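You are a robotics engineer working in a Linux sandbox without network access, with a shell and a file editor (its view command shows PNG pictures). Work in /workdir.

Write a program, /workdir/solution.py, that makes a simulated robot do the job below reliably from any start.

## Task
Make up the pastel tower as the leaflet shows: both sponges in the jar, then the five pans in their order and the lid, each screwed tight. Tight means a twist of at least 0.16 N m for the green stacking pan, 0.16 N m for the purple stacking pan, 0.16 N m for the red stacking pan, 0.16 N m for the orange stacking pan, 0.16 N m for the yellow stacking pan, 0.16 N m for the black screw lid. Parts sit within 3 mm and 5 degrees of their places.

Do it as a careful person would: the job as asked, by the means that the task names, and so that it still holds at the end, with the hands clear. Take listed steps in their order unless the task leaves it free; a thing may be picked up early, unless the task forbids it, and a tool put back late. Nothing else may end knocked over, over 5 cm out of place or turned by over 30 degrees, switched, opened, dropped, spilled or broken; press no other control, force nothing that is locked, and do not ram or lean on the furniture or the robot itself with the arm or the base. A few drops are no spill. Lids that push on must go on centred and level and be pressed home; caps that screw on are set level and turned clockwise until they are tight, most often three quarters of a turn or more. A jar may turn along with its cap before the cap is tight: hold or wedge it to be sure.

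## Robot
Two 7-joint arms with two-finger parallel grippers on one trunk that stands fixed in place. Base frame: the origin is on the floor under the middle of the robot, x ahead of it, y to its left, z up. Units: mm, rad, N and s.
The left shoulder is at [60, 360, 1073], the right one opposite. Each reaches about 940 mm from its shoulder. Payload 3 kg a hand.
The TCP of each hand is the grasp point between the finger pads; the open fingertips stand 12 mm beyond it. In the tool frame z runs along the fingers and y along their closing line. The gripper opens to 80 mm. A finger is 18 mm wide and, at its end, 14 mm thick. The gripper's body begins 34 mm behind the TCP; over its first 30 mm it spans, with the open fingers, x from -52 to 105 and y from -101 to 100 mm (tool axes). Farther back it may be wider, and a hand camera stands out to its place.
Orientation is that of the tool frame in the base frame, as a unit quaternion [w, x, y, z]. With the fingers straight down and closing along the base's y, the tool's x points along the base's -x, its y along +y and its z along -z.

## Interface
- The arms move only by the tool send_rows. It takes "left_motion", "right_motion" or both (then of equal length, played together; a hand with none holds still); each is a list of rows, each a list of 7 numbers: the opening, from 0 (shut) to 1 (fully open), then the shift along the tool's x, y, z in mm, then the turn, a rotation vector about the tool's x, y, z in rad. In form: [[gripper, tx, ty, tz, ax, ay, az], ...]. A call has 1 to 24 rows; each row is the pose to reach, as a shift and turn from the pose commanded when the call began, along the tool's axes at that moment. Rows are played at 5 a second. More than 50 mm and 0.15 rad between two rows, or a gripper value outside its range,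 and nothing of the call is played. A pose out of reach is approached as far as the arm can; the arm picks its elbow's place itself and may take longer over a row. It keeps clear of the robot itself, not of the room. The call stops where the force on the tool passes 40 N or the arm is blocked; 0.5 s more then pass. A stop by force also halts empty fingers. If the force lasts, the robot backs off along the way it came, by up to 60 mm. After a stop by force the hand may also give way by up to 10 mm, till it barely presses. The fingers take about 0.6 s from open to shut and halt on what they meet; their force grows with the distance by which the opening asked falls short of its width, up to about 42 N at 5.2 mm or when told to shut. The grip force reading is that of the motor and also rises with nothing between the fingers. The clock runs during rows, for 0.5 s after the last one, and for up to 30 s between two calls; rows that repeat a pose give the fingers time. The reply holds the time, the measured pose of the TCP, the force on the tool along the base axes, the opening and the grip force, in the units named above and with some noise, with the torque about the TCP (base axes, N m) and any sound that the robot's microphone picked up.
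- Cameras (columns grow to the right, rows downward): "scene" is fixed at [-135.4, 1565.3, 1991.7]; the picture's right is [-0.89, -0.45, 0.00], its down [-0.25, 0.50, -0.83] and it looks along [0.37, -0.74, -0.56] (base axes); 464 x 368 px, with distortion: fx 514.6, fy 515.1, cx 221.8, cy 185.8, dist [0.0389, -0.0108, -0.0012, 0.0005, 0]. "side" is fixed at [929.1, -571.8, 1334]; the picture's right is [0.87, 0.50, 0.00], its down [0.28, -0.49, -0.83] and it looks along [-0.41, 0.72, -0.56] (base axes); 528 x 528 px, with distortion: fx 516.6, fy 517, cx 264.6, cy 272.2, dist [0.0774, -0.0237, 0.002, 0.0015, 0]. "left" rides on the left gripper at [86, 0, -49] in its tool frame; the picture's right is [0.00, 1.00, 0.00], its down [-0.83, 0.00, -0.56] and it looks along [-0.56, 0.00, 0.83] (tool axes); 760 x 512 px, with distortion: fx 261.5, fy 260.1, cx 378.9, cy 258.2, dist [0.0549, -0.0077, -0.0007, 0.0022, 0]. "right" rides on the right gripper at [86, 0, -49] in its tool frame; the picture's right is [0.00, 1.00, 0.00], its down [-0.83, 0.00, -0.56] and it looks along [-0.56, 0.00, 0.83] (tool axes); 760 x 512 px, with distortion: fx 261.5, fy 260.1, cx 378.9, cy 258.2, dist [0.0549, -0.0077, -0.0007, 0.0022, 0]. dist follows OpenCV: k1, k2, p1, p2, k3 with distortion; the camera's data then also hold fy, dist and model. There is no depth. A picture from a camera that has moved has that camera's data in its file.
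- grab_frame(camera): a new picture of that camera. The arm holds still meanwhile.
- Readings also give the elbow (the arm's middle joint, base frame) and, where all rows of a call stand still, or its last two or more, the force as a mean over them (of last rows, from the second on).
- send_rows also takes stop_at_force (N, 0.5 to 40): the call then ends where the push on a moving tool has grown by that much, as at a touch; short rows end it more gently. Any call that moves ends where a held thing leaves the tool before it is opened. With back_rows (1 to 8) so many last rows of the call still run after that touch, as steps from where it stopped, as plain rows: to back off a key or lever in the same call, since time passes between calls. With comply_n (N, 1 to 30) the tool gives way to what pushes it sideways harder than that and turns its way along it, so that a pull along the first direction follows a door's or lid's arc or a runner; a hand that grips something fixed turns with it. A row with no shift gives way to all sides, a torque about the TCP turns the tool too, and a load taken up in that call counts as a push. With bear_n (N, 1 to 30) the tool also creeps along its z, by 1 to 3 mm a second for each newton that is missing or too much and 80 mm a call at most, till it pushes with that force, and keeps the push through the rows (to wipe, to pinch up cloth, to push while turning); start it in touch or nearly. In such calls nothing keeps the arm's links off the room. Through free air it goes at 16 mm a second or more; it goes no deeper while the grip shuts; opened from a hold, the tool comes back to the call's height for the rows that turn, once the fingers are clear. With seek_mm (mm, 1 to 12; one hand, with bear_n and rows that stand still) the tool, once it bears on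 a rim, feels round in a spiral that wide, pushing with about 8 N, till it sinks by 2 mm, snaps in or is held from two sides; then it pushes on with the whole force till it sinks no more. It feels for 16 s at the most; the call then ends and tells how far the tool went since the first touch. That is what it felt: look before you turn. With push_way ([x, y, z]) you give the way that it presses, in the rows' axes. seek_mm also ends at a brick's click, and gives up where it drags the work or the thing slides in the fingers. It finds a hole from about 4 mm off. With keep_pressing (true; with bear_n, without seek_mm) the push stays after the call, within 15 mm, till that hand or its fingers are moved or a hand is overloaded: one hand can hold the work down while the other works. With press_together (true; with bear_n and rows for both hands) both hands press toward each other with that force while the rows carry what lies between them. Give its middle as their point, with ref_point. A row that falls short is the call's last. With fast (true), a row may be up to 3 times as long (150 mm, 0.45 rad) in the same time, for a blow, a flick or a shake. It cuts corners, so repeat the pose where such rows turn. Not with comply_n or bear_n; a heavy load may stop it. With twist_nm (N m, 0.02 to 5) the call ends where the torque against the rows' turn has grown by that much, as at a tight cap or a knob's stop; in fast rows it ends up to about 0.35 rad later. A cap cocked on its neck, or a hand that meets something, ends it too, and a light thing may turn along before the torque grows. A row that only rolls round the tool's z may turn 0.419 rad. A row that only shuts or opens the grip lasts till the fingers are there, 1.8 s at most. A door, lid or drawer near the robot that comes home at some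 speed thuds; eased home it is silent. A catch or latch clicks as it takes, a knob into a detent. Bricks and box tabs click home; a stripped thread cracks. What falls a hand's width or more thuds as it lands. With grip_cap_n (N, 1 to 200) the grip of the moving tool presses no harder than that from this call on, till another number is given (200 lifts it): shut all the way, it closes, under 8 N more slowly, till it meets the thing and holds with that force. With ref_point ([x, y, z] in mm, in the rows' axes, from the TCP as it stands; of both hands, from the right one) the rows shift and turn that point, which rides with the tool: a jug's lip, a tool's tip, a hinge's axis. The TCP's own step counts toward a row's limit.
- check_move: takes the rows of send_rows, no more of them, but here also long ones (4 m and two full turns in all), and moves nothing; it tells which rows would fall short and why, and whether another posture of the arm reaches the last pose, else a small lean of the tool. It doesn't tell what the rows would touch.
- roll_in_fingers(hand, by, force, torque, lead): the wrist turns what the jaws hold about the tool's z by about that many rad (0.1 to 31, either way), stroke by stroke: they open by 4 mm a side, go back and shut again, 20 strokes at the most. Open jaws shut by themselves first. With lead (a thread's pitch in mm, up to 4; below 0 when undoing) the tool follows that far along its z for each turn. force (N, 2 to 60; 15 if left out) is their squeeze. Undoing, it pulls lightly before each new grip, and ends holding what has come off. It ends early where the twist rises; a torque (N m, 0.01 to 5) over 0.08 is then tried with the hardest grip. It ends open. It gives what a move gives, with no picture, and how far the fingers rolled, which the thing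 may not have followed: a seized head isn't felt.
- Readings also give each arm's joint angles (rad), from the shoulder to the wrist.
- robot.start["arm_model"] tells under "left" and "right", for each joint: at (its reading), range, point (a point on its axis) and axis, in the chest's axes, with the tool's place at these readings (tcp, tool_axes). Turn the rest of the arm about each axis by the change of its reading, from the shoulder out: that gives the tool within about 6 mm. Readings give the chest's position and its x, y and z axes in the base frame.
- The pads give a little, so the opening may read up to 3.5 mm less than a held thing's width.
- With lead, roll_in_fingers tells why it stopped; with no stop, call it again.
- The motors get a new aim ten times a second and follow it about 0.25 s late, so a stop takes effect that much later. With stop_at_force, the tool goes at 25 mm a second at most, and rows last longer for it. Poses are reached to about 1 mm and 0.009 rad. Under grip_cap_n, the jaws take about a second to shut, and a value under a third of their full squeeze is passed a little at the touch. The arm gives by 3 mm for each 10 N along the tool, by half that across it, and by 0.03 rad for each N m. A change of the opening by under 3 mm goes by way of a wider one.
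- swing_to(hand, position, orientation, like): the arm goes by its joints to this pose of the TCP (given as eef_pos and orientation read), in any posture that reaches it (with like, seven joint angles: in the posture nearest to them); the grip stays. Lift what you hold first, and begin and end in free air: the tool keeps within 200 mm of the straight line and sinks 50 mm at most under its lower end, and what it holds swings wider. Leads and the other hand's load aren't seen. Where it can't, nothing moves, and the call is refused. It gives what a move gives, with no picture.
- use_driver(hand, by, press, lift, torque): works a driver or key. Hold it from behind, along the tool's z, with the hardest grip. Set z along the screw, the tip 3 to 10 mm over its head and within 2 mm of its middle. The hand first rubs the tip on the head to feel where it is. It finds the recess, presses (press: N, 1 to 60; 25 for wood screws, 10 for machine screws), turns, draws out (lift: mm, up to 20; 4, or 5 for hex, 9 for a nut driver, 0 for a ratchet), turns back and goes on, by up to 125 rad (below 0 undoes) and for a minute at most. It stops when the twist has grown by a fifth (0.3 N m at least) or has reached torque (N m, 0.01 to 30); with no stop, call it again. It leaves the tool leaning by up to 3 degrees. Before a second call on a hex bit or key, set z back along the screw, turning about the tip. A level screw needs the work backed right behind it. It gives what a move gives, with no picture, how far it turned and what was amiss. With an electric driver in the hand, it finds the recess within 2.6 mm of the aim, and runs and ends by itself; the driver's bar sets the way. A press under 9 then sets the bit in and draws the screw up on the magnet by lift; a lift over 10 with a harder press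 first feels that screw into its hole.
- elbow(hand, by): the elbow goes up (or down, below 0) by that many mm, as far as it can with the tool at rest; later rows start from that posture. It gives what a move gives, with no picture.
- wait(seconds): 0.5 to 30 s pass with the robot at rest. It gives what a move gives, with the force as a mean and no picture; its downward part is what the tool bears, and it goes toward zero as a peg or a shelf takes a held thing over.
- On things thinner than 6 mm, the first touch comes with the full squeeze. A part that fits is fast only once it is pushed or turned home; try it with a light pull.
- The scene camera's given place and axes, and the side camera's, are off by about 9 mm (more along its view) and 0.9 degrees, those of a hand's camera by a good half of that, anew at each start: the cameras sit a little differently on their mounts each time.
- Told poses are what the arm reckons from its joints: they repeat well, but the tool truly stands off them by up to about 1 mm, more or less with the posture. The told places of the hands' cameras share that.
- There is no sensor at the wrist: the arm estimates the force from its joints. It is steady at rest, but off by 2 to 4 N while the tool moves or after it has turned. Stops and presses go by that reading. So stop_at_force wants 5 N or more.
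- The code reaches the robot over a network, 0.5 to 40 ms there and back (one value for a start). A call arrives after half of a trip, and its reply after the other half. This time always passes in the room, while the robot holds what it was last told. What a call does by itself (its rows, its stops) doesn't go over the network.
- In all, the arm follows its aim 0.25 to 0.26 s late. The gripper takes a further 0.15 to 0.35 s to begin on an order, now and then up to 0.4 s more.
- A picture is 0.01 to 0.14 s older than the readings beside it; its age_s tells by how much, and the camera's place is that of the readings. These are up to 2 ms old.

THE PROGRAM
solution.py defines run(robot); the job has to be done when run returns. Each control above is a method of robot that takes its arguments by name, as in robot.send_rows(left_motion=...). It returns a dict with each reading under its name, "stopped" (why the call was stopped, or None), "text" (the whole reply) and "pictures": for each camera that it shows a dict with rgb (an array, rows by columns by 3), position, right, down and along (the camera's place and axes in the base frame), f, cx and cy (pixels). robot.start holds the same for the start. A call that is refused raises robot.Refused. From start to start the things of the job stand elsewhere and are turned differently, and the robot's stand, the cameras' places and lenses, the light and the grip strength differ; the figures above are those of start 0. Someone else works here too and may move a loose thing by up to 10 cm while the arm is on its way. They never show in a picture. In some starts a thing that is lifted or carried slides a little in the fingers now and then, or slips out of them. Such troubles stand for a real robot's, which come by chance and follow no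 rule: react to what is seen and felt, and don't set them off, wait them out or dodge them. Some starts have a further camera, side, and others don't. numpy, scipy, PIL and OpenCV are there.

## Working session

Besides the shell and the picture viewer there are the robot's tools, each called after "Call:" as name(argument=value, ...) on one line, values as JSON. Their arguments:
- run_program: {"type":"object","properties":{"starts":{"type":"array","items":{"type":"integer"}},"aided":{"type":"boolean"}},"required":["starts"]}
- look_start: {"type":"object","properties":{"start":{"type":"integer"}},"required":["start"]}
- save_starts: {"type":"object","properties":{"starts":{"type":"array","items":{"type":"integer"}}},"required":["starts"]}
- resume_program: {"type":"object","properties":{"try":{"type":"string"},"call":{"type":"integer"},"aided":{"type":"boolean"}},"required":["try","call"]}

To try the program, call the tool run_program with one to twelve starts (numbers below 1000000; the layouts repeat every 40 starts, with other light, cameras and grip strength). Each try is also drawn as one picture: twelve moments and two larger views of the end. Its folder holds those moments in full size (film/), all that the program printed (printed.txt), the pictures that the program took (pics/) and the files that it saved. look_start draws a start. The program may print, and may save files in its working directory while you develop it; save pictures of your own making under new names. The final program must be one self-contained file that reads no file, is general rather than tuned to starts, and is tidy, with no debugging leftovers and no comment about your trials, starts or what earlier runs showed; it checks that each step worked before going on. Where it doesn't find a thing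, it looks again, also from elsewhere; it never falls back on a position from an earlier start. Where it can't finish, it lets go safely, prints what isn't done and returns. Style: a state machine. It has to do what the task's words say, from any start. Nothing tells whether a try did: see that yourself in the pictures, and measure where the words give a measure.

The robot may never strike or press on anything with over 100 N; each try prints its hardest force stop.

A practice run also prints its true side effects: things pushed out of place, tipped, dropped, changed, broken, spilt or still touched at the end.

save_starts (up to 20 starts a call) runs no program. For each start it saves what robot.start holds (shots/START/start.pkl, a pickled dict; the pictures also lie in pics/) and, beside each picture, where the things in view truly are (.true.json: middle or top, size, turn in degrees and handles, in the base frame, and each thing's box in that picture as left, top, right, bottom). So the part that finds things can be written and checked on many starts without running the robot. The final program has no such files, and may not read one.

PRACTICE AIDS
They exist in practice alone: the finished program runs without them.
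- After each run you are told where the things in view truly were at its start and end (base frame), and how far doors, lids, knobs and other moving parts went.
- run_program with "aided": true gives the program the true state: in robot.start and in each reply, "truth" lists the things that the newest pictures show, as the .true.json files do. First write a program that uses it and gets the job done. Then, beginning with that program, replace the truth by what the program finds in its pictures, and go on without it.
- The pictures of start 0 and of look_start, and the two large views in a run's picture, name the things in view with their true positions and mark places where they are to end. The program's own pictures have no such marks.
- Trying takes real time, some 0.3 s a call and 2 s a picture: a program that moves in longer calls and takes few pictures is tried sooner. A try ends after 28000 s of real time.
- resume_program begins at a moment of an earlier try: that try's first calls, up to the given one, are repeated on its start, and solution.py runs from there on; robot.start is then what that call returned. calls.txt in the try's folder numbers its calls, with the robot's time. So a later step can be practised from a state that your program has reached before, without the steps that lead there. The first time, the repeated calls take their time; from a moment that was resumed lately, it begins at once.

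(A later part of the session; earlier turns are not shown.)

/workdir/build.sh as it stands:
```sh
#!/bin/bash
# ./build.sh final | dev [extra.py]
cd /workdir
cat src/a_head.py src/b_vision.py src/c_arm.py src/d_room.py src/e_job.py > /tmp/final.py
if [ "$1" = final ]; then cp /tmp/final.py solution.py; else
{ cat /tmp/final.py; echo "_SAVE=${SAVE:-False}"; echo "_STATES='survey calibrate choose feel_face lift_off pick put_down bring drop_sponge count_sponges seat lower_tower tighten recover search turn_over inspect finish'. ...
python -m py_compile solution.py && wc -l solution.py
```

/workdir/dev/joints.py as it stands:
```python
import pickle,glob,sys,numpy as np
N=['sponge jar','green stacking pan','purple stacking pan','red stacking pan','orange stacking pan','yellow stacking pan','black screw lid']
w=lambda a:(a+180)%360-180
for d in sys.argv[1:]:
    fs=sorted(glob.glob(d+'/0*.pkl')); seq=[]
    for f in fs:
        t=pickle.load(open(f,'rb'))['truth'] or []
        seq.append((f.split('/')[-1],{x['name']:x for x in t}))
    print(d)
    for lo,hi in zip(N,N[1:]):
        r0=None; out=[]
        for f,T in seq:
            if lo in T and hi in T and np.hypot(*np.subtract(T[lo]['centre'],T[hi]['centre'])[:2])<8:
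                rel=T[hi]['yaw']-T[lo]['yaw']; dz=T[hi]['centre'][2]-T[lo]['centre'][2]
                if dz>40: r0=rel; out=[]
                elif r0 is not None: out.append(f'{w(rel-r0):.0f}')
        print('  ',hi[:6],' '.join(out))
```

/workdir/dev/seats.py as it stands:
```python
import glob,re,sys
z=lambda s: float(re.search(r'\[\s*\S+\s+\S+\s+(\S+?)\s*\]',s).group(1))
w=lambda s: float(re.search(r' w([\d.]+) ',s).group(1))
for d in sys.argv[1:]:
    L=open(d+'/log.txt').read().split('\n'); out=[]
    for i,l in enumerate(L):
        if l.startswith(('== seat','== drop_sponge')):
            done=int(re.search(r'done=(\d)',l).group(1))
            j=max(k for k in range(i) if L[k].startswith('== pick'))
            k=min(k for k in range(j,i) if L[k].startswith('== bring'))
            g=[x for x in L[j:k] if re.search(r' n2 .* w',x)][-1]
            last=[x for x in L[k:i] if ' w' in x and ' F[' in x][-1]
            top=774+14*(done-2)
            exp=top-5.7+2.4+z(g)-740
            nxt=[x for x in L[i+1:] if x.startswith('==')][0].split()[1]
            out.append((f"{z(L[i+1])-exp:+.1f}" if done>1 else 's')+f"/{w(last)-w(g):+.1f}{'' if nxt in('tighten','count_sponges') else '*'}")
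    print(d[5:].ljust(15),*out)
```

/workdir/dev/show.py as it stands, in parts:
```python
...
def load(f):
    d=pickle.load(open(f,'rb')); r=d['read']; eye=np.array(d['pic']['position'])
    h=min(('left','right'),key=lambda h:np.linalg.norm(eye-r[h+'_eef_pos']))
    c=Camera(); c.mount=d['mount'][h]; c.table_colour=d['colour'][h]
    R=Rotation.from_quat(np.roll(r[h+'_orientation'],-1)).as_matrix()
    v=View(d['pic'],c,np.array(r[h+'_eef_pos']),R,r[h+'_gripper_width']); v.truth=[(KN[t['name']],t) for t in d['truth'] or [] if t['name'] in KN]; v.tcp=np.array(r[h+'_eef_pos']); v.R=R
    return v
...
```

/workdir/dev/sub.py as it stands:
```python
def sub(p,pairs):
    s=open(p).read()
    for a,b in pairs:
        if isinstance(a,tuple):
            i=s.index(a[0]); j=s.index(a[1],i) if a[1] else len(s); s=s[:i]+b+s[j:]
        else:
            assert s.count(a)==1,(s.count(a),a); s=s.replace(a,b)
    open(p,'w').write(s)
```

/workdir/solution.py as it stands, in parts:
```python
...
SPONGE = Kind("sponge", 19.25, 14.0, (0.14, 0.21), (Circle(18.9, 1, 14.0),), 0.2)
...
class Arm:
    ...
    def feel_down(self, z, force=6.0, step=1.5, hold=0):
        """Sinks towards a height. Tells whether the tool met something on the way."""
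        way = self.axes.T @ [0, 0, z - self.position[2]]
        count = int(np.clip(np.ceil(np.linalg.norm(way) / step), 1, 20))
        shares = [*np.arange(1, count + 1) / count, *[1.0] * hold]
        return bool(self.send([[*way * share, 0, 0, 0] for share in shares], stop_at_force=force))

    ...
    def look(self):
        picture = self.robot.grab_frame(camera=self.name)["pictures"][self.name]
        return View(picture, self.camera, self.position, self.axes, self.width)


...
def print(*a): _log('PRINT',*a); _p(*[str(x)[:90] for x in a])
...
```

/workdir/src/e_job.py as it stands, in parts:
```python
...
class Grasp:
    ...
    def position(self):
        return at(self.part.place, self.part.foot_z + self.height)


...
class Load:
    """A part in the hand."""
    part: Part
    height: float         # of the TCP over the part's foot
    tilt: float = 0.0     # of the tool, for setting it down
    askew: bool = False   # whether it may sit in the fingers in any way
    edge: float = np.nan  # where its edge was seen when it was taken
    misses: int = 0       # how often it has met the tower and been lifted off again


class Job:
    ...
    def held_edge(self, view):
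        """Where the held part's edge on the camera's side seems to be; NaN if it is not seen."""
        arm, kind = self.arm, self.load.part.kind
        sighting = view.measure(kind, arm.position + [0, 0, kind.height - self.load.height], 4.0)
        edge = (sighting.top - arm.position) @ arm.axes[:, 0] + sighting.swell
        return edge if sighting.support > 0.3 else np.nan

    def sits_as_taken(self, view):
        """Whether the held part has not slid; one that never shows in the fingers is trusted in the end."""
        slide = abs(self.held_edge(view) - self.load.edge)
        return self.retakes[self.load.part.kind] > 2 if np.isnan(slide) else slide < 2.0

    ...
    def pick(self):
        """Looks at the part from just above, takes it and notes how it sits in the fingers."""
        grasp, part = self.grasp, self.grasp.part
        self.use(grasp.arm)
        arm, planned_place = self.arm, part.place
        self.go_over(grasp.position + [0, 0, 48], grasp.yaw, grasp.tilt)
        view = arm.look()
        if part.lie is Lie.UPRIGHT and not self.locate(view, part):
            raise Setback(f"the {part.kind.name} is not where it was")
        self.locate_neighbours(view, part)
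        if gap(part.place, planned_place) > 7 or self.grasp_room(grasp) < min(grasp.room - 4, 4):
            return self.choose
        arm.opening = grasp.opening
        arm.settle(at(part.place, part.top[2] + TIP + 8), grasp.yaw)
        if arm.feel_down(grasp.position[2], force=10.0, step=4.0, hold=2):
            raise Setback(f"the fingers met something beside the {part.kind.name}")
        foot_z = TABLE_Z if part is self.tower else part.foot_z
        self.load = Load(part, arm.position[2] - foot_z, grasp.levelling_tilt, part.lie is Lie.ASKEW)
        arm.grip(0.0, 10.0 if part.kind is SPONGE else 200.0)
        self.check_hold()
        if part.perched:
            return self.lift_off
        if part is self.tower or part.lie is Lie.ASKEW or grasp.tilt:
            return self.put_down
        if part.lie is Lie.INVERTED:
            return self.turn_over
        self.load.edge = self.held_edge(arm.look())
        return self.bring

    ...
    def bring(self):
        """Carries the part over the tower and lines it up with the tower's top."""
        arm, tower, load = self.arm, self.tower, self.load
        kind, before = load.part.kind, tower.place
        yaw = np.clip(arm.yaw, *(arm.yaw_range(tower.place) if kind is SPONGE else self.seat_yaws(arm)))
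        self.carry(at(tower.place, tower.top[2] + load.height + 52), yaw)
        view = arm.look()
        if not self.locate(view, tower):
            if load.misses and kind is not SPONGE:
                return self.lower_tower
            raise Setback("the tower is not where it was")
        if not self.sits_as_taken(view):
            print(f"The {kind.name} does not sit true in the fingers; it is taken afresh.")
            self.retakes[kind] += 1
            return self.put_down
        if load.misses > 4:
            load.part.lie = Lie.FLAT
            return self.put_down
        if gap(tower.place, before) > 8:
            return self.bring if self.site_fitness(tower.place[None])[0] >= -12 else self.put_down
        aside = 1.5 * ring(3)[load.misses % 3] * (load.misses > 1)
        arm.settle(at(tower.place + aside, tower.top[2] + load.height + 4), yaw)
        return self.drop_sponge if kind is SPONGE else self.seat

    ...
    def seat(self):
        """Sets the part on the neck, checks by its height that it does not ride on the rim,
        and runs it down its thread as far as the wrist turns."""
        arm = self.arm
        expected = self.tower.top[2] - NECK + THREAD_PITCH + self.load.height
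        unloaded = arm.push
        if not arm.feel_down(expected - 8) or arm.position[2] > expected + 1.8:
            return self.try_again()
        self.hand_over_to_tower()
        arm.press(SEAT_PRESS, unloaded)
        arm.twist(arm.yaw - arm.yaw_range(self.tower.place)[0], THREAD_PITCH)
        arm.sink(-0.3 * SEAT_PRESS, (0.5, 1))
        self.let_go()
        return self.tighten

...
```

```bash
cd /workdir; python - <<'E'
import sys; sys.path.insert(0,'dev')
from sub import sub
sub('src/e_job.py',[
('''    height: float         # of the TCP over the part's foot
    tilt: float = 0.0     # of the tool, for setting it down
    askew: bool = False   # whether it may sit in the fingers in any way
    edge: float = np.nan  # where its edge was seen when it was taken
    misses: int = 0       # how often it has met the tower and been lifted off again
''','''    height: float          # of the TCP over the part's foot
    tilt: float = 0.0      # of the tool, for setting it down
    askew: bool = False    # whether it may sit in the fingers in any way
    edge: float = np.nan   # where its edge was seen when it was taken
    width: float = np.nan  # how far the fingers stood open then
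    misses: int = 0        # how often it has been at the tower and been lifted off again
'''),
('''    def sits_as_taken(self, view):
        """Whether the held part has not slid; one that never shows in the fingers is trusted in the end."""
        slide = abs(self.held_edge(view) - self.load.edge)
''','''    def grip_has_shifted(self):
        """Whether the opening tells of a slide: it stays the same while a hard part sits still."""
        kind = self.load.part.kind
        return kind is not SPONGE and self.retakes[kind] < 4 and abs(self.arm.width - self.load.width) > 0.25

    def sits_as_taken(self, view):
        """Whether the held part has not slid; one that never shows in the fingers is trusted in the end."""
        slide = abs(self.held_edge(view) - self.load.edge)
'''),
('''        self.load.edge = self.held_edge(arm.look())
''','''        self.load.edge, self.load.width = self.held_edge(arm.look()), arm.width
'''),
('''        if not self.sits_as_taken(view):
''','''        if self.grip_has_shifted() or not self.sits_as_taken(view):
'''),
('''        if not arm.feel_down(expected - 8) or arm.position[2] > expected + 1.8:
''','''        if self.grip_has_shifted() or not arm.feel_down(expected - 8) or arm.position[2] > expected + 1.8:
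'''),
])
E
./build.sh final; awk 'length>110' solution.py | wc -l; grep -n "def follow" -A3 solution.py | head; SAVE=True ./build.sh dev
```

```text
1413 solution.py
0
410:    def follow(self, poses, step=45.0, hold=0):
411-        """Goes through free air by way of poses; a repeated pose keeps a corner from being cut."""
412-        start, start_axes = self.position, self.axes
413-        lean = Rotation.from_matrix(turn([0, 0, -self.yaw]) @ start_axes @ DOWN).as_rotvec()
1479 solution.py
```

Call:
run_program(starts=[1011,32,38,2022,2024,2026,2028,2030,2004,2006,2008,2010], aided=true)

```text
start 1011: the program ran to its end; ended at 710 s after 395 calls; force stops 0; side effects: none; picture: runs/027_start1011/film.png
truly, at the start (base frame, mm): sponge jar middle [563.0, 152.0, 757.0], turned 99.0 degrees; round tinting sponge middle [698.0, -153.0, 747.0], turned 23.0 degrees; round tinting sponge middle [625.0, 45.0, 747.0], turned -44.0 degrees; green stacking pan middle [722.0, -62.0, 750.0], turned 89.0 degrees; purple stacking pan middle [667.0, 139.0, 750.0], turned 6.0 degrees; red stacking pan middle [618.0, -215.0, 750.0], turned 64.0 degrees; orange stacking pan middle [724.0, 294.0, 750.0], turned 15.0 degrees; yellow stacking pan middle [615.0, -46.0, 750.0], turned -172.0 degrees; black screw lid middle [805.0, -90.0, 746.0], turned -172.0 degrees; small petal middle [592.0, 400.0, 772.0], turned 0.0 degrees; small petal middle [592.0, 450.0, 772.0], turned 0.0 degrees; small petal middle [592.0, 500.0, 772.0], turned 0.0 degrees; petal drying bar middle [578.0, 500.0, 750.0], turned -90.0 degrees; small petal middle [592.0, 550.0, 772.0], turned 0.0 degrees; crepe leaf middle [714.0, 415.0, 770.0], turned 0.0 degrees; petal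 drying bar middle [688.0, 450.0, 750.0], turned -90.0 degrees
truly, at the end (base frame, mm): sponge jar middle [712.0, 32.0, 757.0], turned 0.0 degrees; round tinting sponge middle [713.0, 32.0, 751.0], turned -75.0 degrees; round tinting sponge middle [713.0, 31.0, 765.0], turned -141.0 degrees; green stacking pan middle [712.0, 32.0, 778.0], turned -4.0 degrees; purple stacking pan middle [712.0, 32.0, 792.0], turned 37.0 degrees; red stacking pan middle [712.0, 32.0, 806.0], turned -118.0 degrees; orange stacking pan middle [712.0, 32.0, 820.0], turned -59.0 degrees; yellow stacking pan middle [712.0, 32.0, 834.0], turned 22.0 degrees; black screw lid middle [712.0, 32.0, 845.0], turned 132.0 degrees; small petal middle [592.0, 450.0, 772.0], turned 0.0 degrees; small petal middle [592.0, 500.0, 772.0], turned 0.0 degrees; small petal middle [592.0, 400.0, 772.0], turned 0.0 degrees; small petal middle [592.0, 550.0, 772.0], turned 0.0 degrees; petal drying bar middle [578.0, 500.0, 750.0], turned -90.0 degrees; crepe leaf middle [714.0, 485.0, 770.0], turned 0.0 degrees; crepe leaf middle [714.0, 415.0, 770.0], turned 0.0 degrees
The tower is made up.
calls 395 real 945

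start 32: the program ran to its end; ended at 776 s after 434 calls; force stops 0; side effects: none; picture: runs/027_start32/film.png
truly, at the start (base frame, mm): sponge jar middle [576.0, 204.0, 757.0], turned 29.0 degrees; round tinting sponge middle [467.0, 161.0, 747.0], turned 88.0 degrees; round tinting sponge middle [624.0, -117.0, 747.0], turned 44.0 degrees; green stacking pan middle [602.0, -203.0, 750.0], turned 132.0 degrees; purple stacking pan middle [588.0, 112.0, 750.0], turned -1.0 degrees; red stacking pan middle [530.0, -95.0, 750.0], turned -179.0 degrees; orange stacking pan middle [565.0, -6.0, 750.0], turned 121.0 degrees; yellow stacking pan middle [726.0, 240.0, 750.0], turned 164.0 degrees; black screw lid middle [718.0, -82.0, 746.0], turned 14.0 degrees; small petal middle [492.0, 400.0, 772.0], turned 0.0 degrees; small petal middle [492.0, 450.0, 772.0], turned 0.0 degrees; crepe leaf middle [614.0, 415.0, 770.0], turned 0.0 degrees; small petal middle [492.0, 500.0, 772.0], turned 0.0 degrees; crepe leaf middle [614.0, 485.0, 770.0], turned 0.0 degrees; petal drying bar middle [588.0, 450.0, 750.0], turned -90.0 degrees; petal drying bar middle [478.0, 500.0, 750.0], turned -90.0 degrees
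truly, at the end (base frame, mm): sponge jar middle [695.0, 51.0, 757.0], turned 45.0 degrees; round tinting sponge middle [695.0, 51.0, 751.0], turned 105.0 degrees; round tinting sponge middle [696.0, 52.0, 765.0], turned 61.0 degrees; green stacking pan middle [695.0, 51.0, 778.0], turned 156.0 degrees; purple stacking pan middle [695.0, 51.0, 792.0], turned 81.0 degrees; red stacking pan middle [695.0, 51.0, 806.0], turned 67.0 degrees; orange stacking pan middle [695.0, 51.0, 820.0], turned 136.0 degrees; yellow stacking pan middle [695.0, 51.0, 834.0], turned -57.0 degrees; black screw lid middle [695.0, 51.0, 845.0], turned -43.0 degrees; small petal middle [492.0, 450.0, 772.0], turned 0.0 degrees; small petal middle [492.0, 500.0, 772.0], turned 0.0 degrees; small petal middle [492.0, 400.0, 772.0], turned 0.0 degrees; small petal middle [492.0, 550.0, 772.0], turned 0.0 degrees; petal drying bar middle [478.0, 500.0, 750.0], turned -90.0 degrees; small petal middle [492.0, 600.0, 772.0], turned 0.0 degrees; crepe leaf middle [614.0, 485.0, 770.0], turned 0.0 degrees
The tower is made up.
calls 434 real 1003

start 38: the program ran to its end; ended at 800 s after 452 calls; force stops 0; side effects: none; picture: runs/027_start38/film.png
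truly, at the start (base frame, mm): sponge jar middle [699.0, -281.0, 757.0], turned 108.0 degrees; round tinting sponge middle [586.0, -53.0, 747.0], turned 19.0 degrees; round tinting sponge middle [438.0, -181.0, 747.0], turned 20.0 degrees; green stacking pan middle [467.0, -328.0, 750.0], turned 144.0 degrees; purple stacking pan middle [562.0, 49.0, 750.0], turned 19.0 degrees; red stacking pan middle [526.0, -170.0, 750.0], turned 65.0 degrees; orange stacking pan middle [631.0, 146.0, 750.0], turned -126.0 degrees; yellow stacking pan middle [704.0, 16.0, 750.0], turned -172.0 degrees; black screw lid middle [746.0, -83.0, 746.0], turned -70.0 degrees; crepe leaf middle [614.0, 315.0, 770.0], turned 0.0 degrees; small petal middle [492.0, 300.0, 772.0], turned 0.0 degrees; crepe leaf middle [614.0, 385.0, 770.0], turned 0.0 degrees; small petal middle [492.0, 350.0, 772.0], turned 0.0 degrees; petal drying bar middle [588.0, 350.0, 750.0], turned -90.0 degrees; small petal middle [492.0, 400.0, 772.0], turned 0.0 degrees; petal drying bar middle [478.0, 400.0, 750.0], turned -90.0 degrees
truly, at the end (base frame, mm): sponge jar middle [640.0, -139.0, 757.0], turned 140.0 degrees; round tinting sponge middle [639.0, -137.0, 765.0], turned 51.0 degrees; round tinting sponge middle [639.0, -137.0, 751.0], turned 58.0 degrees; green stacking pan middle [640.0, -139.0, 778.0], turned 173.0 degrees; purple stacking pan middle [640.0, -139.0, 792.0], turned 108.0 degrees; red stacking pan middle [640.0, -139.0, 806.0], turned -10.0 degrees; orange stacking pan middle [640.0, -139.0, 820.0], turned -178.0 degrees; yellow stacking pan middle [640.0, -139.0, 834.0], turned -36.0 degrees; black screw lid middle [640.0, -139.0, 845.0], turned -17.0 degrees; small petal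 middle [492.0, 400.0, 772.0], turned 0.0 degrees; small petal middle [492.0, 350.0, 772.0], turned 0.0 degrees; petal drying bar middle [478.0, 400.0, 750.0], turned -90.0 degrees; small petal middle [492.0, 300.0, 772.0], turned 0.0 degrees; crepe leaf middle [614.0, 385.0, 770.0], turned 0.0 degrees; large flower centre middle [598.0, 470.0, 751.0], turned -90.0 degrees; crepe leaf middle [614.0, 315.0, 770.0], turned 0.0 degrees
The purple pan does not sit true in the fingers; it is taken afresh.
The tower is made up.
calls 452 real 1003

start 2022: the program ran to its end; ended at 804 s after 451 calls; force stops 0; side effects: none; picture: runs/027_start2022/film.png
truly, at the start (base frame, mm): sponge jar middle [624.0, -263.0, 757.0], turned -110.0 degrees; round tinting sponge middle [565.0, 39.0, 747.0], turned 5.0 degrees; round tinting sponge middle [612.0, -69.0, 747.0], turned 13.0 degrees; green stacking pan middle [658.0, 17.0, 750.0], turned 26.0 degrees; purple stacking pan middle [728.0, -226.0, 750.0], turned -97.0 degrees; red stacking pan middle [735.0, -96.0, 750.0], turned 151.0 degrees; orange stacking pan middle [808.0, 168.0, 750.0], turned -15.0 degrees; yellow stacking pan middle [807.0, 72.0, 750.0], turned -178.0 degrees; black screw lid middle [838.0, -158.0, 746.0], turned -101.0 degrees; small petal middle [592.0, 350.0, 772.0], turned 0.0 degrees; crepe leaf middle [714.0, 365.0, 770.0], turned 0.0 degrees; small petal middle [592.0, 400.0, 772.0], turned 0.0 degrees; petal drying bar middle [688.0, 400.0, 750.0], turned -90.0 degrees; small petal middle [592.0, 450.0, 772.0], turned 0.0 degrees; crepe leaf middle [714.0, 435.0, 770.0], turned 0.0 degrees; petal drying bar middle [578.0, 450.0, 750.0], turned -90.0 degrees
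truly, at the end (base frame, mm): sponge jar middle [592.0, -154.0, 757.0], turned 163.0 degrees; round tinting sponge middle [592.0, -154.0, 751.0], turned -81.0 degrees; round tinting sponge middle [592.0, -155.0, 765.0], turned -73.0 degrees; green stacking pan middle [592.0, -154.0, 778.0], turned -60.0 degrees; purple stacking pan middle [592.0, -154.0, 792.0], turned -6.0 degrees; red stacking pan middle [592.0, -154.0, 806.0], turned -1.0 degrees; orange stacking pan middle [592.0, -154.0, 820.0], turned -51.0 degrees; yellow stacking pan middle [591.0, -154.0, 834.0], turned -43.0 degrees; black screw lid middle [591.0, -154.0, 845.0], turned -154.0 degrees; small petal middle [592.0, 450.0, 772.0], turned 0.0 degrees; small petal middle [592.0, 500.0, 772.0], turned 0.0 degrees; small petal middle [592.0, 400.0, 772.0], turned 0.0 degrees; small petal middle [592.0, 550.0, 772.0], turned 0.0 degrees; small petal middle [592.0, 350.0, 772.0], turned 0.0 degrees; petal drying bar middle [578.0, 450.0, 750.0], turned -90.0 degrees; crepe leaf middle [714.0, 435.0, 770.0], turned 0.0 degrees
Setback in put_down: stopped in row 8 (right hand): the held thing left the tool; the comm
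The tower is made up.
calls 451 real 1040

start 2024: the program ran to its end; ended at 713 s after 399 calls; force stops 0; side effects: none; picture: runs/027_start2024/film.png
truly, at the start (base frame, mm): sponge jar middle [519.0, -49.0, 757.0], turned 78.0 degrees; round tinting sponge middle [501.0, 40.0, 747.0], turned -59.0 degrees; round tinting sponge middle [408.0, -155.0, 747.0], turned -67.0 degrees; green stacking pan middle [628.0, 58.0, 750.0], turned -74.0 degrees; purple stacking pan middle [418.0, -72.0, 750.0], turned -142.0 degrees; red stacking pan middle [605.0, -140.0, 750.0], turned -61.0 degrees; orange stacking pan middle [626.0, 164.0, 750.0], turned -175.0 degrees; yellow stacking pan middle [627.0, -51.0, 750.0], turned 24.0 degrees; black screw lid middle [732.0, -221.0, 746.0], turned -50.0 degrees; crepe leaf middle [564.0, 415.0, 770.0], turned 0.0 degrees; leaflet middle [802.0, 54.0, 873.0], turned -97.0 degrees; small petal middle [442.0, 400.0, 772.0], turned 0.0 degrees; crepe leaf middle [564.0, 485.0, 770.0], turned 0.0 degrees; petal drying bar middle [538.0, 450.0, 750.0], turned -90.0 degrees; small petal middle [442.0, 450.0, 772.0], turned 0.0 degrees; small petal middle [442.0, 500.0, 772.0], turned 0.0 degrees
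truly, at the end (base frame, mm): sponge jar middle [582.0, 101.0, 757.0], turned -43.0 degrees; round tinting sponge middle [582.0, 101.0, 751.0], turned -179.0 degrees; round tinting sponge middle [583.0, 100.0, 765.0], turned 172.0 degrees; green stacking pan middle [582.0, 101.0, 778.0], turned 165.0 degrees; purple stacking pan middle [582.0, 101.0, 792.0], turned -90.0 degrees; red stacking pan middle [582.0, 101.0, 806.0], turned -105.0 degrees; orange stacking pan middle [582.0, 101.0, 820.0], turned 150.0 degrees; yellow stacking pan middle [582.0, 101.0, 834.0], turned 168.0 degrees; black screw lid middle [582.0, 101.0, 845.0], turned -18.0 degrees; small petal middle [442.0, 450.0, 772.0], turned 0.0 degrees; small petal middle [442.0, 400.0, 772.0], turned 0.0 degrees; small petal middle [442.0, 500.0, 772.0], turned 0.0 degrees; small petal middle [442.0, 550.0, 772.0], turned 0.0 degrees; petal drying bar middle [428.0, 500.0, 750.0], turned -90.0 degrees; small petal middle [442.0, 600.0, 772.0], turned 0.0 degrees; crepe leaf middle [564.0, 415.0, 770.0], turned 0.0 degrees
The tower is made up.
calls 399 real 915

start 2026: the program ran to its end; ended at 721 s after 402 calls; force stops 0; side effects: none; picture: runs/027_start2026/film.png
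truly, at the start (base frame, mm): sponge jar middle [694.0, -88.0, 757.0], turned 100.0 degrees; round tinting sponge middle [490.0, -91.0, 747.0], turned -4.0 degrees; round tinting sponge middle [663.0, -185.0, 747.0], turned -5.0 degrees; green stacking pan middle [802.0, -123.0, 750.0], turned -116.0 degrees; purple stacking pan middle [628.0, 9.0, 750.0], turned -17.0 degrees; red stacking pan middle [565.0, -99.0, 750.0], turned 102.0 degrees; orange stacking pan middle [738.0, 129.0, 750.0], turned -154.0 degrees; yellow stacking pan middle [815.0, -17.0, 750.0], turned -174.0 degrees; black screw lid middle [533.0, -241.0, 746.0], turned -65.0 degrees; crepe leaf middle [664.0, 315.0, 770.0], turned 0.0 degrees; small petal middle [542.0, 300.0, 772.0], turned 0.0 degrees; crepe leaf middle [664.0, 385.0, 770.0], turned 0.0 degrees; small petal middle [542.0, 350.0, 772.0], turned 0.0 degrees; petal drying bar middle [638.0, 350.0, 750.0], turned -90.0 degrees; small petal middle [542.0, 400.0, 772.0], turned 0.0 degrees; petal drying bar middle [528.0, 400.0, 750.0], turned -90.0 degrees
truly, at the end (base frame, mm): sponge jar middle [700.0, -92.0, 757.0], turned -32.0 degrees; round tinting sponge middle [698.0, -92.0, 751.0], turned -136.0 degrees; round tinting sponge middle [698.0, -91.0, 765.0], turned -137.0 degrees; green stacking pan middle [700.0, -92.0, 778.0], turned -164.0 degrees; purple stacking pan middle [700.0, -92.0, 792.0], turned -16.0 degrees; red stacking pan middle [700.0, -92.0, 806.0], turned -87.0 degrees; orange stacking pan middle [700.0, -92.0, 820.0], turned 170.0 degrees; yellow stacking pan middle [700.0, -92.0, 834.0], turned -37.0 degrees; black screw lid middle [700.0, -92.0, 845.0], turned -116.0 degrees; small petal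 middle [542.0, 450.0, 772.0], turned 0.0 degrees; small petal middle [542.0, 400.0, 772.0], turned 0.0 degrees; small petal middle [542.0, 500.0, 772.0], turned 0.0 degrees; small petal middle [542.0, 350.0, 772.0], turned 0.0 degrees; petal drying bar middle [528.0, 400.0, 750.0], turned -90.0 degrees; small petal middle [542.0, 300.0, 772.0], turned 0.0 degrees; crepe leaf middle [664.0, 385.0, 770.0], turned 0.0 degrees
The tower is made up.
calls 402 real 943

start 2028: the program ran to its end; ended at 797 s after 455 calls; force stops 0; side effects: none; picture: runs/027_start2028/film.png
truly, at the start (base frame, mm): sponge jar middle [494.0, -40.0, 757.0], turned 131.0 degrees; round tinting sponge middle [449.0, -138.0, 747.0], turned 163.0 degrees; round tinting sponge middle [584.0, -106.0, 747.0], turned 22.0 degrees; green stacking pan middle [496.0, -240.0, 750.0], turned -30.0 degrees; purple stacking pan middle [535.0, 259.0, 750.0], turned 75.0 degrees; red stacking pan middle [599.0, -202.0, 750.0], turned 159.0 degrees; orange stacking pan middle [416.0, 96.0, 750.0], turned 49.0 degrees; yellow stacking pan middle [609.0, 42.0, 750.0], turned 121.0 degrees; black screw lid middle [671.0, -97.0, 746.0], turned -90.0 degrees; crepe leaf middle [564.0, 415.0, 770.0], turned 0.0 degrees; small petal middle [442.0, 400.0, 772.0], turned 0.0 degrees; small petal middle [442.0, 450.0, 772.0], turned 0.0 degrees; petal drying bar middle [538.0, 450.0, 750.0], turned -90.0 degrees; crepe leaf middle [564.0, 485.0, 770.0], turned 0.0 degrees; small petal middle [442.0, 500.0, 772.0], turned 0.0 degrees; leaflet middle [848.0, 96.0, 873.0], turned -93.0 degrees
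truly, at the end (base frame, mm): sponge jar middle [496.0, -43.0, 757.0], turned 56.0 degrees; round tinting sponge middle [495.0, -43.0, 765.0], turned 88.0 degrees; round tinting sponge middle [496.0, -43.0, 751.0], turned -53.0 degrees; green stacking pan middle [496.0, -43.0, 778.0], turned -105.0 degrees; purple stacking pan middle [496.0, -43.0, 792.0], turned 55.0 degrees; red stacking pan middle [496.0, -43.0, 806.0], turned -5.0 degrees; orange stacking pan middle [496.0, -43.0, 820.0], turned 6.0 degrees; yellow stacking pan middle [496.0, -43.0, 834.0], turned -110.0 degrees; black screw lid middle [496.0, -43.0, 845.0], turned -76.0 degrees; small petal middle [442.0, 450.0, 772.0], turned 0.0 degrees; small petal middle [442.0, 500.0, 772.0], turned 0.0 degrees; small petal middle [442.0, 400.0, 772.0], turned 0.0 degrees; small petal middle [442.0, 550.0, 772.0], turned 0.0 degrees; petal drying bar middle [428.0, 500.0, 750.0], turned -90.0 degrees; small petal middle [442.0, 600.0, 772.0], turned 0.0 degrees; crepe leaf middle [564.0, 485.0, 770.0], turned 0.0 degrees
Setback in pick: the sponge is not rightly in the hand
The tower is made up.
calls 455 real 1018

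start 2030: the program ran to its end; ended at 817 s after 469 calls; force stops 0; side effects: none; picture: runs/027_start2030/film.png
truly, at the start (base frame, mm): sponge jar middle [534.0, -145.0, 757.0], turned -31.0 degrees; round tinting sponge middle [664.0, 84.0, 747.0], turned 16.0 degrees; round tinting sponge middle [441.0, -36.0, 747.0], turned -140.0 degrees; green stacking pan middle [640.0, -178.0, 750.0], turned -122.0 degrees; purple stacking pan middle [570.0, 118.0, 750.0], turned 32.0 degrees; red stacking pan middle [521.0, 0.0, 750.0], turned -163.0 degrees; orange stacking pan middle [678.0, 251.0, 750.0], turned 49.0 degrees; yellow stacking pan middle [544.0, 229.0, 750.0], turned -52.0 degrees; black screw lid middle [690.0, -59.0, 746.0], turned -115.0 degrees; small petal middle [492.0, 450.0, 772.0], turned 0.0 degrees; crepe leaf middle [614.0, 465.0, 770.0], turned 0.0 degrees; small petal middle [492.0, 500.0, 772.0], turned 0.0 degrees
truly, at the end (base frame, mm): sponge jar middle [593.0, -105.0, 757.0], turned 168.0 degrees; round tinting sponge middle [593.0, -106.0, 765.0], turned -145.0 degrees; round tinting sponge middle [592.0, -105.0, 751.0], turned 58.0 degrees; green stacking pan middle [593.0, -105.0, 778.0], turned 89.0 degrees; purple stacking pan middle [593.0, -105.0, 792.0], turned -60.0 degrees; red stacking pan middle [593.0, -105.0, 806.0], turned -75.0 degrees; orange stacking pan middle [593.0, -105.0, 820.0], turned -42.0 degrees; yellow stacking pan middle [593.0, -105.0, 834.0], turned 35.0 degrees; black screw lid middle [593.0, -105.0, 845.0], turned 152.0 degrees; small petal middle [492.0, 450.0, 772.0], turned 0.0 degrees; small petal middle [492.0, 500.0, 772.0], turned 0.0 degrees; small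 petal middle [492.0, 550.0, 772.0], turned 0.0 degrees; small petal middle [492.0, 600.0, 772.0], turned 0.0 degrees; petal drying bar middle [478.0, 550.0, 750.0], turned -90.0 degrees; crepe leaf middle [614.0, 465.0, 770.0], turned 0.0 degrees; small petal middle [492.0, 650.0, 772.0], turned 0.0 degrees
The red pan does not sit true in the fingers; it is taken afresh.
The yellow pan does not sit true in the fingers; it is taken afresh.
The yellow pan does not sit true in the fingers; it is taken afresh.
The tower is made up.
calls 469 real 1049

start 2004: the program ran to its end; ended at 716 s after 402 calls; force stops 0; side effects: none; picture: runs/027_start2004/film.png
truly, at the start (base frame, mm): sponge jar middle [704.0, 274.0, 757.0], turned -95.0 degrees; round tinting sponge middle [514.0, -189.0, 747.0], turned 86.0 degrees; round tinting sponge middle [498.0, 5.0, 747.0], turned -29.0 degrees; green stacking pan middle [737.0, -60.0, 750.0], turned -71.0 degrees; purple stacking pan middle [538.0, -86.0, 750.0], turned -66.0 degrees; red stacking pan middle [523.0, -272.0, 750.0], turned 136.0 degrees; orange stacking pan middle [607.0, 10.0, 750.0], turned 10.0 degrees; yellow stacking pan middle [656.0, 103.0, 750.0], turned 25.0 degrees; black screw lid middle [725.0, -164.0, 746.0], turned -6.0 degrees; crepe leaf middle [614.0, 365.0, 770.0], turned 0.0 degrees; small petal middle [492.0, 350.0, 772.0], turned 0.0 degrees; crepe leaf middle [614.0, 435.0, 770.0], turned 0.0 degrees; small petal middle [492.0, 400.0, 772.0], turned 0.0 degrees; petal drying bar middle [588.0, 400.0, 750.0], turned -90.0 degrees; small petal middle [492.0, 450.0, 772.0], turned 0.0 degrees; small petal middle [492.0, 500.0, 772.0], turned 0.0 degrees
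truly, at the end (base frame, mm): sponge jar middle [532.0, 104.0, 757.0], turned -165.0 degrees; round tinting sponge middle [532.0, 104.0, 765.0], turned 17.0 degrees; round tinting sponge middle [531.0, 104.0, 751.0], turned -98.0 degrees; green stacking pan middle [532.0, 104.0, 778.0], turned -33.0 degrees; purple stacking pan middle [532.0, 104.0, 792.0], turned -2.0 degrees; red stacking pan middle [532.0, 104.0, 806.0], turned -34.0 degrees; orange stacking pan middle [532.0, 104.0, 820.0], turned -39.0 degrees; yellow stacking pan middle [532.0, 104.0, 834.0], turned 137.0 degrees; black screw lid middle [532.0, 104.0, 845.0], turned 33.0 degrees; small petal middle [492.0, 450.0, 772.0], turned 0.0 degrees; small petal middle [492.0, 400.0, 772.0], turned 0.0 degrees; small petal middle [492.0, 500.0, 772.0], turned 0.0 degrees; small petal middle [492.0, 350.0, 772.0], turned 0.0 degrees; small petal middle [492.0, 550.0, 772.0], turned 0.0 degrees; petal drying bar middle [478.0, 450.0, 750.0], turned -90.0 degrees; crepe leaf middle [614.0, 435.0, 770.0], turned 0.0 degrees
The tower is made up.
calls 402 real 967

start 2006: the program ran to its end; ended at 725 s after 404 calls; force stops 0; side effects: none; picture: runs/027_start2006/film.png
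truly, at the start (base frame, mm): sponge jar middle [762.0, -81.0, 757.0], turned 59.0 degrees; round tinting sponge middle [668.0, -123.0, 747.0], turned -86.0 degrees; round tinting sponge middle [579.0, -95.0, 747.0], turned -168.0 degrees; green stacking pan middle [670.0, -38.0, 750.0], turned -23.0 degrees; purple stacking pan middle [504.0, -28.0, 750.0], turned 89.0 degrees; red stacking pan middle [521.0, 155.0, 750.0], turned 94.0 degrees; orange stacking pan middle [671.0, 79.0, 750.0], turned -81.0 degrees; yellow stacking pan middle [709.0, 200.0, 750.0], turned -150.0 degrees; black screw lid middle [779.0, 39.0, 746.0], turned 48.0 degrees; small petal middle [542.0, 400.0, 772.0], turned 0.0 degrees; crepe leaf middle [664.0, 415.0, 770.0], turned 0.0 degrees; small petal middle [542.0, 450.0, 772.0], turned 0.0 degrees; petal drying bar middle [638.0, 450.0, 750.0], turned -90.0 degrees; small petal middle [542.0, 500.0, 772.0], turned 0.0 degrees; crepe leaf middle [664.0, 485.0, 770.0], turned 0.0 degrees; petal drying bar middle [528.0, 500.0, 750.0], turned -90.0 degrees
truly, at the end (base frame, mm): sponge jar middle [600.0, -186.0, 757.0], turned -115.0 degrees; round tinting sponge middle [602.0, -186.0, 765.0], turned 99.0 degrees; round tinting sponge middle [602.0, -187.0, 751.0], turned 17.0 degrees; green stacking pan middle [600.0, -186.0, 778.0], turned 169.0 degrees; purple stacking pan middle [600.0, -186.0, 792.0], turned -23.0 degrees; red stacking pan middle [600.0, -186.0, 806.0], turned 103.0 degrees; orange stacking pan middle [600.0, -186.0, 820.0], turned 105.0 degrees; yellow stacking pan middle [600.0, -186.0, 834.0], turned -140.0 degrees; black screw lid middle [600.0, -186.0, 845.0], turned -122.0 degrees; small petal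 middle [542.0, 450.0, 772.0], turned 0.0 degrees; small petal middle [542.0, 500.0, 772.0], turned 0.0 degrees; small petal middle [542.0, 400.0, 772.0], turned 0.0 degrees; small petal middle [542.0, 550.0, 772.0], turned 0.0 degrees; petal drying bar middle [528.0, 500.0, 750.0], turned -90.0 degrees; small petal middle [542.0, 600.0, 772.0], turned 0.0 degrees; crepe leaf middle [664.0, 485.0, 770.0], turned 0.0 degrees
The tower is made up.
calls 404 real 923

start 2008: the program ran to its end; ended at 767 s after 433 calls; force stops 0; side effects: none; picture: runs/027_start2008/film.png
truly, at the start (base frame, mm): sponge jar middle [631.0, 299.0, 757.0], turned 73.0 degrees; round tinting sponge middle [649.0, -171.0, 747.0], turned -156.0 degrees; round tinting sponge middle [496.0, -140.0, 747.0], turned -28.0 degrees; green stacking pan middle [608.0, 52.0, 750.0], turned 7.0 degrees; purple stacking pan middle [438.0, -10.0, 750.0], turned 172.0 degrees; red stacking pan middle [573.0, -46.0, 750.0], turned 145.0 degrees; orange stacking pan middle [508.0, 97.0, 750.0], turned 84.0 degrees; yellow stacking pan middle [672.0, 148.0, 750.0], turned 172.0 degrees; black screw lid middle [678.0, -99.0, 746.0], turned 81.0 degrees; small petal middle [442.0, 450.0, 772.0], turned 0.0 degrees; small petal middle [442.0, 500.0, 772.0], turned 0.0 degrees; crepe leaf middle [564.0, 465.0, 770.0], turned 0.0 degrees; small petal middle [442.0, 550.0, 772.0], turned 0.0 degrees; petal drying bar middle [538.0, 500.0, 750.0], turned -90.0 degrees; crepe leaf middle [564.0, 535.0, 770.0], turned 0.0 degrees; petal drying bar middle [428.0, 550.0, 750.0], turned -90.0 degrees
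truly, at the end (base frame, mm): sponge jar middle [567.0, -173.0, 757.0], turned -72.0 degrees; round tinting sponge middle [568.0, -173.0, 765.0], turned 59.0 degrees; round tinting sponge middle [568.0, -173.0, 751.0], turned -172.0 degrees; green stacking pan middle [567.0, -173.0, 778.0], turned -134.0 degrees; purple stacking pan middle [567.0, -173.0, 792.0], turned -145.0 degrees; red stacking pan middle [567.0, -173.0, 806.0], turned -53.0 degrees; orange stacking pan middle [567.0, -173.0, 820.0], turned 32.0 degrees; yellow stacking pan middle [567.0, -173.0, 834.0], turned -62.0 degrees; black screw lid middle [567.0, -173.0, 845.0], turned 37.0 degrees; small petal middle [442.0, 450.0, 772.0], turned 0.0 degrees; small petal middle [442.0, 500.0, 772.0], turned 0.0 degrees; small petal middle [442.0, 550.0, 772.0], turned 0.0 degrees; small petal middle [442.0, 600.0, 772.0], turned 0.0 degrees; crepe leaf middle [564.0, 465.0, 770.0], turned 0.0 degrees; petal drying bar middle [428.0, 550.0, 750.0], turned -90.0 degrees; crepe leaf middle [564.0, 535.0, 770.0], turned 0.0 degrees
Setback in pick: the purple pan is not where it was
The tower is made up.
calls 433 real 992

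start 2010: the program ran to its end; ended at 721 s after 408 calls; force stops 0; side effects: none; picture: runs/027_start2010/film.png
truly, at the start (base frame, mm): sponge jar middle [690.0, -133.0, 757.0], turned -93.0 degrees; round tinting sponge middle [548.0, 7.0, 747.0], turned -137.0 degrees; round tinting sponge middle [400.0, -191.0, 747.0], turned 57.0 degrees; green stacking pan middle [639.0, -335.0, 750.0], turned -26.0 degrees; purple stacking pan middle [509.0, -113.0, 750.0], turned 26.0 degrees; red stacking pan middle [430.0, 37.0, 750.0], turned 92.0 degrees; orange stacking pan middle [540.0, 194.0, 750.0], turned -39.0 degrees; yellow stacking pan middle [711.0, 78.0, 750.0], turned 49.0 degrees; black screw lid middle [600.0, -190.0, 746.0], turned 57.0 degrees; crepe leaf middle [564.0, 315.0, 770.0], turned 0.0 degrees; small petal middle [442.0, 300.0, 772.0], turned 0.0 degrees; small petal middle [442.0, 350.0, 772.0], turned 0.0 degrees; petal drying bar middle [538.0, 350.0, 750.0], turned -90.0 degrees; crepe leaf middle [564.0, 385.0, 770.0], turned 0.0 degrees; small petal middle [442.0, 400.0, 772.0], turned 0.0 degrees; petal drying bar middle [428.0, 400.0, 750.0], turned -90.0 degrees
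truly, at the end (base frame, mm): sponge jar middle [647.0, -54.0, 757.0], turned -109.0 degrees; round tinting sponge middle [647.0, -54.0, 765.0], turned -154.0 degrees; round tinting sponge middle [647.0, -55.0, 751.0], turned 40.0 degrees; green stacking pan middle [647.0, -54.0, 778.0], turned -41.0 degrees; purple stacking pan middle [647.0, -54.0, 792.0], turned 130.0 degrees; red stacking pan middle [647.0, -54.0, 806.0], turned -47.0 degrees; orange stacking pan middle [647.0, -54.0, 820.0], turned -1.0 degrees; yellow stacking pan middle [647.0, -54.0, 834.0], turned -171.0 degrees; black screw lid middle [647.0, -54.0, 845.0], turned 2.0 degrees; small petal middle [442.0, 450.0, 772.0], turned 0.0 degrees; small petal middle [442.0, 400.0, 772.0], turned 0.0 degrees; small petal middle [442.0, 500.0, 772.0], turned 0.0 degrees; small petal middle [442.0, 350.0, 772.0], turned 0.0 degrees; petal drying bar middle [428.0, 400.0, 750.0], turned -90.0 degrees; small petal middle [442.0, 300.0, 772.0], turned 0.0 degrees; crepe leaf middle [564.0, 385.0, 770.0], turned 0.0 degrees
The tower is made up.
calls 408 real 958
```

```bash
cd /workdir; python dev/joints.py runs/027_*/ | awk '/^runs/{printf "\n%s",$1; next}{printf "  %s:%s",$1,$NF}'; echo; python dev/seats.py runs/027_*; grep -c lower_tower runs/027_*/log.txt | tr '\n' ' '; echo; grep -B14 -A5 "SETBACK" runs/027_start2028/log.txt | cut -c1-200
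```

```text
runs/027_start1011/  green:5  purple:6  red:7  orange:4  yellow:7  black:5
runs/027_start2004/  green:6  purple:7  red:6  orange:5  yellow:7  black:7
runs/027_start2006/  green:3  purple:3  red:5  orange:6  yellow:6  black:7
runs/027_start2008/  green:4  purple:5  red:5  orange:3  yellow:4  black:3
runs/027_start2010/  green:-1  purple:1  red:1  orange:0  yellow:0  black:3
runs/027_start2022/  green:0  purple:0  red:0  orange:1  yellow:0  black:-1
runs/027_start2024/  green:1  purple:0  red:0  orange:-1  yellow:5  black:6
runs/027_start2026/  green:7  purple:8  red:7  orange:7  yellow:7  black:7
runs/027_start2028/  green:0  purple:0  red:1  orange:0  yellow:0  black:7
runs/027_start2030/  green:8  purple:8  red:7  orange:7  yellow:7  black:7
runs/027_start32/  green:6  purple:7  red:6  orange:7  yellow:6  black:7
runs/027_start38/  green:-1  purple:0  red:0  orange:1  yellow:0  black:1
027_start1011   s/+0.0 s/+0.0 -0.3/+0.0 +0.1/+0.0 +0.0/+0.0 +0.3/+0.0 +0.4/+0.0 +0.7/+0.0
027_start2004   s/+0.0 s/+0.0 +0.2/+0.0 +0.0/+0.0 +0.4/+0.0 +0.5/+0.0 +0.3/+0.0 +0.7/+0.0
027_start2006   s/+0.0 s/+0.0 +0.1/+0.0 +0.2/+0.0 +0.2/+0.0 +0.5/+0.0 +0.7/+0.0 +0.4/+0.0
027_start2008   s/+0.0 s/+0.0 +0.3/-0.2 +0.3/+0.0 -0.1/+0.0 +0.9/+0.0 +0.8/-0.1 +0.6/+0.0
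027_start2010   s/+0.0 s/+0.0 +0.5/+0.0 -0.1/+0.0 +0.1/+0.0 +0.3/+0.0 +0.4/+0.0 +0.4/-0.2
027_start2022   s/+0.0 s/+0.0 +0.4/+0.0 -0.1/+0.0 +0.2/+0.0 +0.2/+0.0 +0.3/+0.0 +0.6/+0.0
027_start2024   s/+0.0 s/+0.0 +0.0/+0.0 +0.2/+0.0 -0.1/+0.0 -0.1/+0.0 +0.2/+0.0 +0.5/+0.0
027_start2026   s/+0.0 s/+0.0 -0.4/+0.0 +0.2/+0.0 +0.2/+0.0 +0.5/+0.0 +0.5/+0.0 +0.6/+0.0
027_start2028   s/+0.0 s/+0.0 +2.5/+0.0* -0.3/+0.0 +0.3/+0.0 +0.4/+0.0 +0.5/+0.0 +0.2/+0.0 +0.2/+0.0
027_start2030   s/+0.0 s/+0.0 -0.2/+0.0 +0.4/+0.0 +21.6/-0.3* +0.6/+0.0 +0.6/+0.0 +0.4/+0.0 +0.6/+0.0
027_start32     s/+0.0 s/-0.1 +0.0/+0.0 +0.0/+0.0 +0.2/+0.0 +0.4/+0.0 +0.4/+0.0 +0.5/+0.0
027_start38     s/+0.2 s/+0.0 +0.6/-0.2 -0.1/+0.0 +0.5/+0.0 +0.1/+0.0 +0.5/+0.0 +0.5/+0.0
runs/027_start1011/log.txt:0 runs/027_start2004/log.txt:0 runs/027_start2006/log.txt:0 runs/027_start2008/log.txt:0 runs/027_start2010/log.txt:0 runs/027_start2022/log.txt:0 runs/027_start2024/log.txt:0 runs/027_start2026/log.txt:0 runs/027_start2028/log.txt:0 runs/027_start2030/log.txt:0 runs/027_start32/log.txt:0 runs/027_start38/log.txt:0 
  63 r t125.0 n3 [493.2 -39.2 796.1] y-3 F[-1.9 -0.5 -1.2] Tz-0.13 w0.0 g26.4 q[ 0.8  0.5 -0.2  0.5]  
  64 r t129.4 n20 [492.8 -38.9 770.6] y-3 F[ 2.3 -0.4  1.1] Tz0.04 w0.0 g26.9 q[ 0.8  0.5 -0.2  0.5] stopped in row 19 (right hand): touch 
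  65 r t130.3 n2 [492.7 -39.4 796.1] y-3 F[ 2.1 -0.3 -0.2] Tz-0.13 w0.0 g26.6 q[ 0.8  0.5 -0.2  0.6]  
  66 r t131.2 n2 [492.6 -39.7 825.3] y-3 F[ 1.6 -0.5  0.7] Tz-0.14 w0.0 g26.9 q[ 0.9  0.4 -0.2  0.6]  
== choose done=1 rt=272 
== pick done=1 rt=273 right sponge [ 448.6 -137.7] yaw1 tilt0.0 room19.0
  67 r t132.3 n1 [492.9 -39.6 835.8] y-3 F[ 1.9 -0.7 -0.6] Tz-0.22 w0.0 g26.4 q[ 0.9  0.4 -0.2  0.6]  
  68 r t134.2 n7 [ 448.8 -136.9  806.3] y1 F[ 0.7 -0.9  0.1] Tz0.04 w80.0 g0.1 q[ 0.7  0.3 -0.2  0.3]  
  69 look spo [449.0, -138.0, 747.0] y163 t0
     fit sponge 448.75 -137.49 754.0 swell -0.18 sup 0.92
  70 r t135.7 n4 [ 448.7 -137.9  773.7] y1 F[ 2.  -1.   1.4] Tz0.25 w52.0 g0.0 q[ 0.7  0.4 -0.1  0.3]  
  71 r t136.8 n3 [ 448.8 -137.7  773.9] y1 F[ 2.  -1.1  0.6] Tz0.2 w52.0 g0.2 q[ 0.7  0.4 -0.2  0.3]  
  72 r t138.5 n6 [ 448.8 -137.   759. ] y1 F[-0.5 -0.8  1.3] Tz-0.07 w52.0 g0.0 q[ 0.7  0.4 -0.1  0.3]  
  73 r t142.7 n2 [ 448.8 -137.   759.1] y1 F[-0.4 -0.2  1.2] Tz-0.03 w0.0 g0.1 q[ 0.7  0.4 -0.1  0.3]  
!! SETBACK the sponge is not rightly in the hand
PRINT Setback in pick: the sponge is not rightly in the hand
== recover done=1 rt=282 
  74 r t145.0 n9 [ 449.  -137.6  769.2] y1 F[-1.2  0.6 -1.3] Tz-0.1 w0.0 g0.0 q[ 0.7  0.4 -0.1  0.3]  
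== search done=1 rt=284 
  75 r t146.3 n4 [ 448.  -137.1  930. ] y1 F[-1.   0.9 -0.4] Tz-0.37 w0.0 g0.0 q[ 0.8 -0.1 -0.3  0.5]  
```

```bash
cd /workdir; python - <<'E'
import pickle,glob
for f in sorted(glob.glob('runs/027_start2028/00[67]*.pkl')):
    t=pickle.load(open(f,'rb'))['truth'] or []
    print(f[-16:],[x['centre'] for x in t if x['name']=='round tinting sponge'])
E
./build.sh final; md5sum solution.py; cp solution.py solution_final_028.py; grep -nE "open\(|pickle|truth|_log|start [0-9]|run [0-9]|trial|TODO" solution.py; python -m pyflakes solution.py 2>&1 | head
```

```text
28/0069_pick.pkl [[449.0, -138.0, 747.0], [494.0, -40.0, 751.0]]
/0078_search.pkl [[544.0, -131.0, 747.0], [494.0, -40.0, 751.0]]
1413 solution.py
ce782e2c9234d8256e94ca84a9217f88  solution.py
python3.13: No module named pyflakes
```

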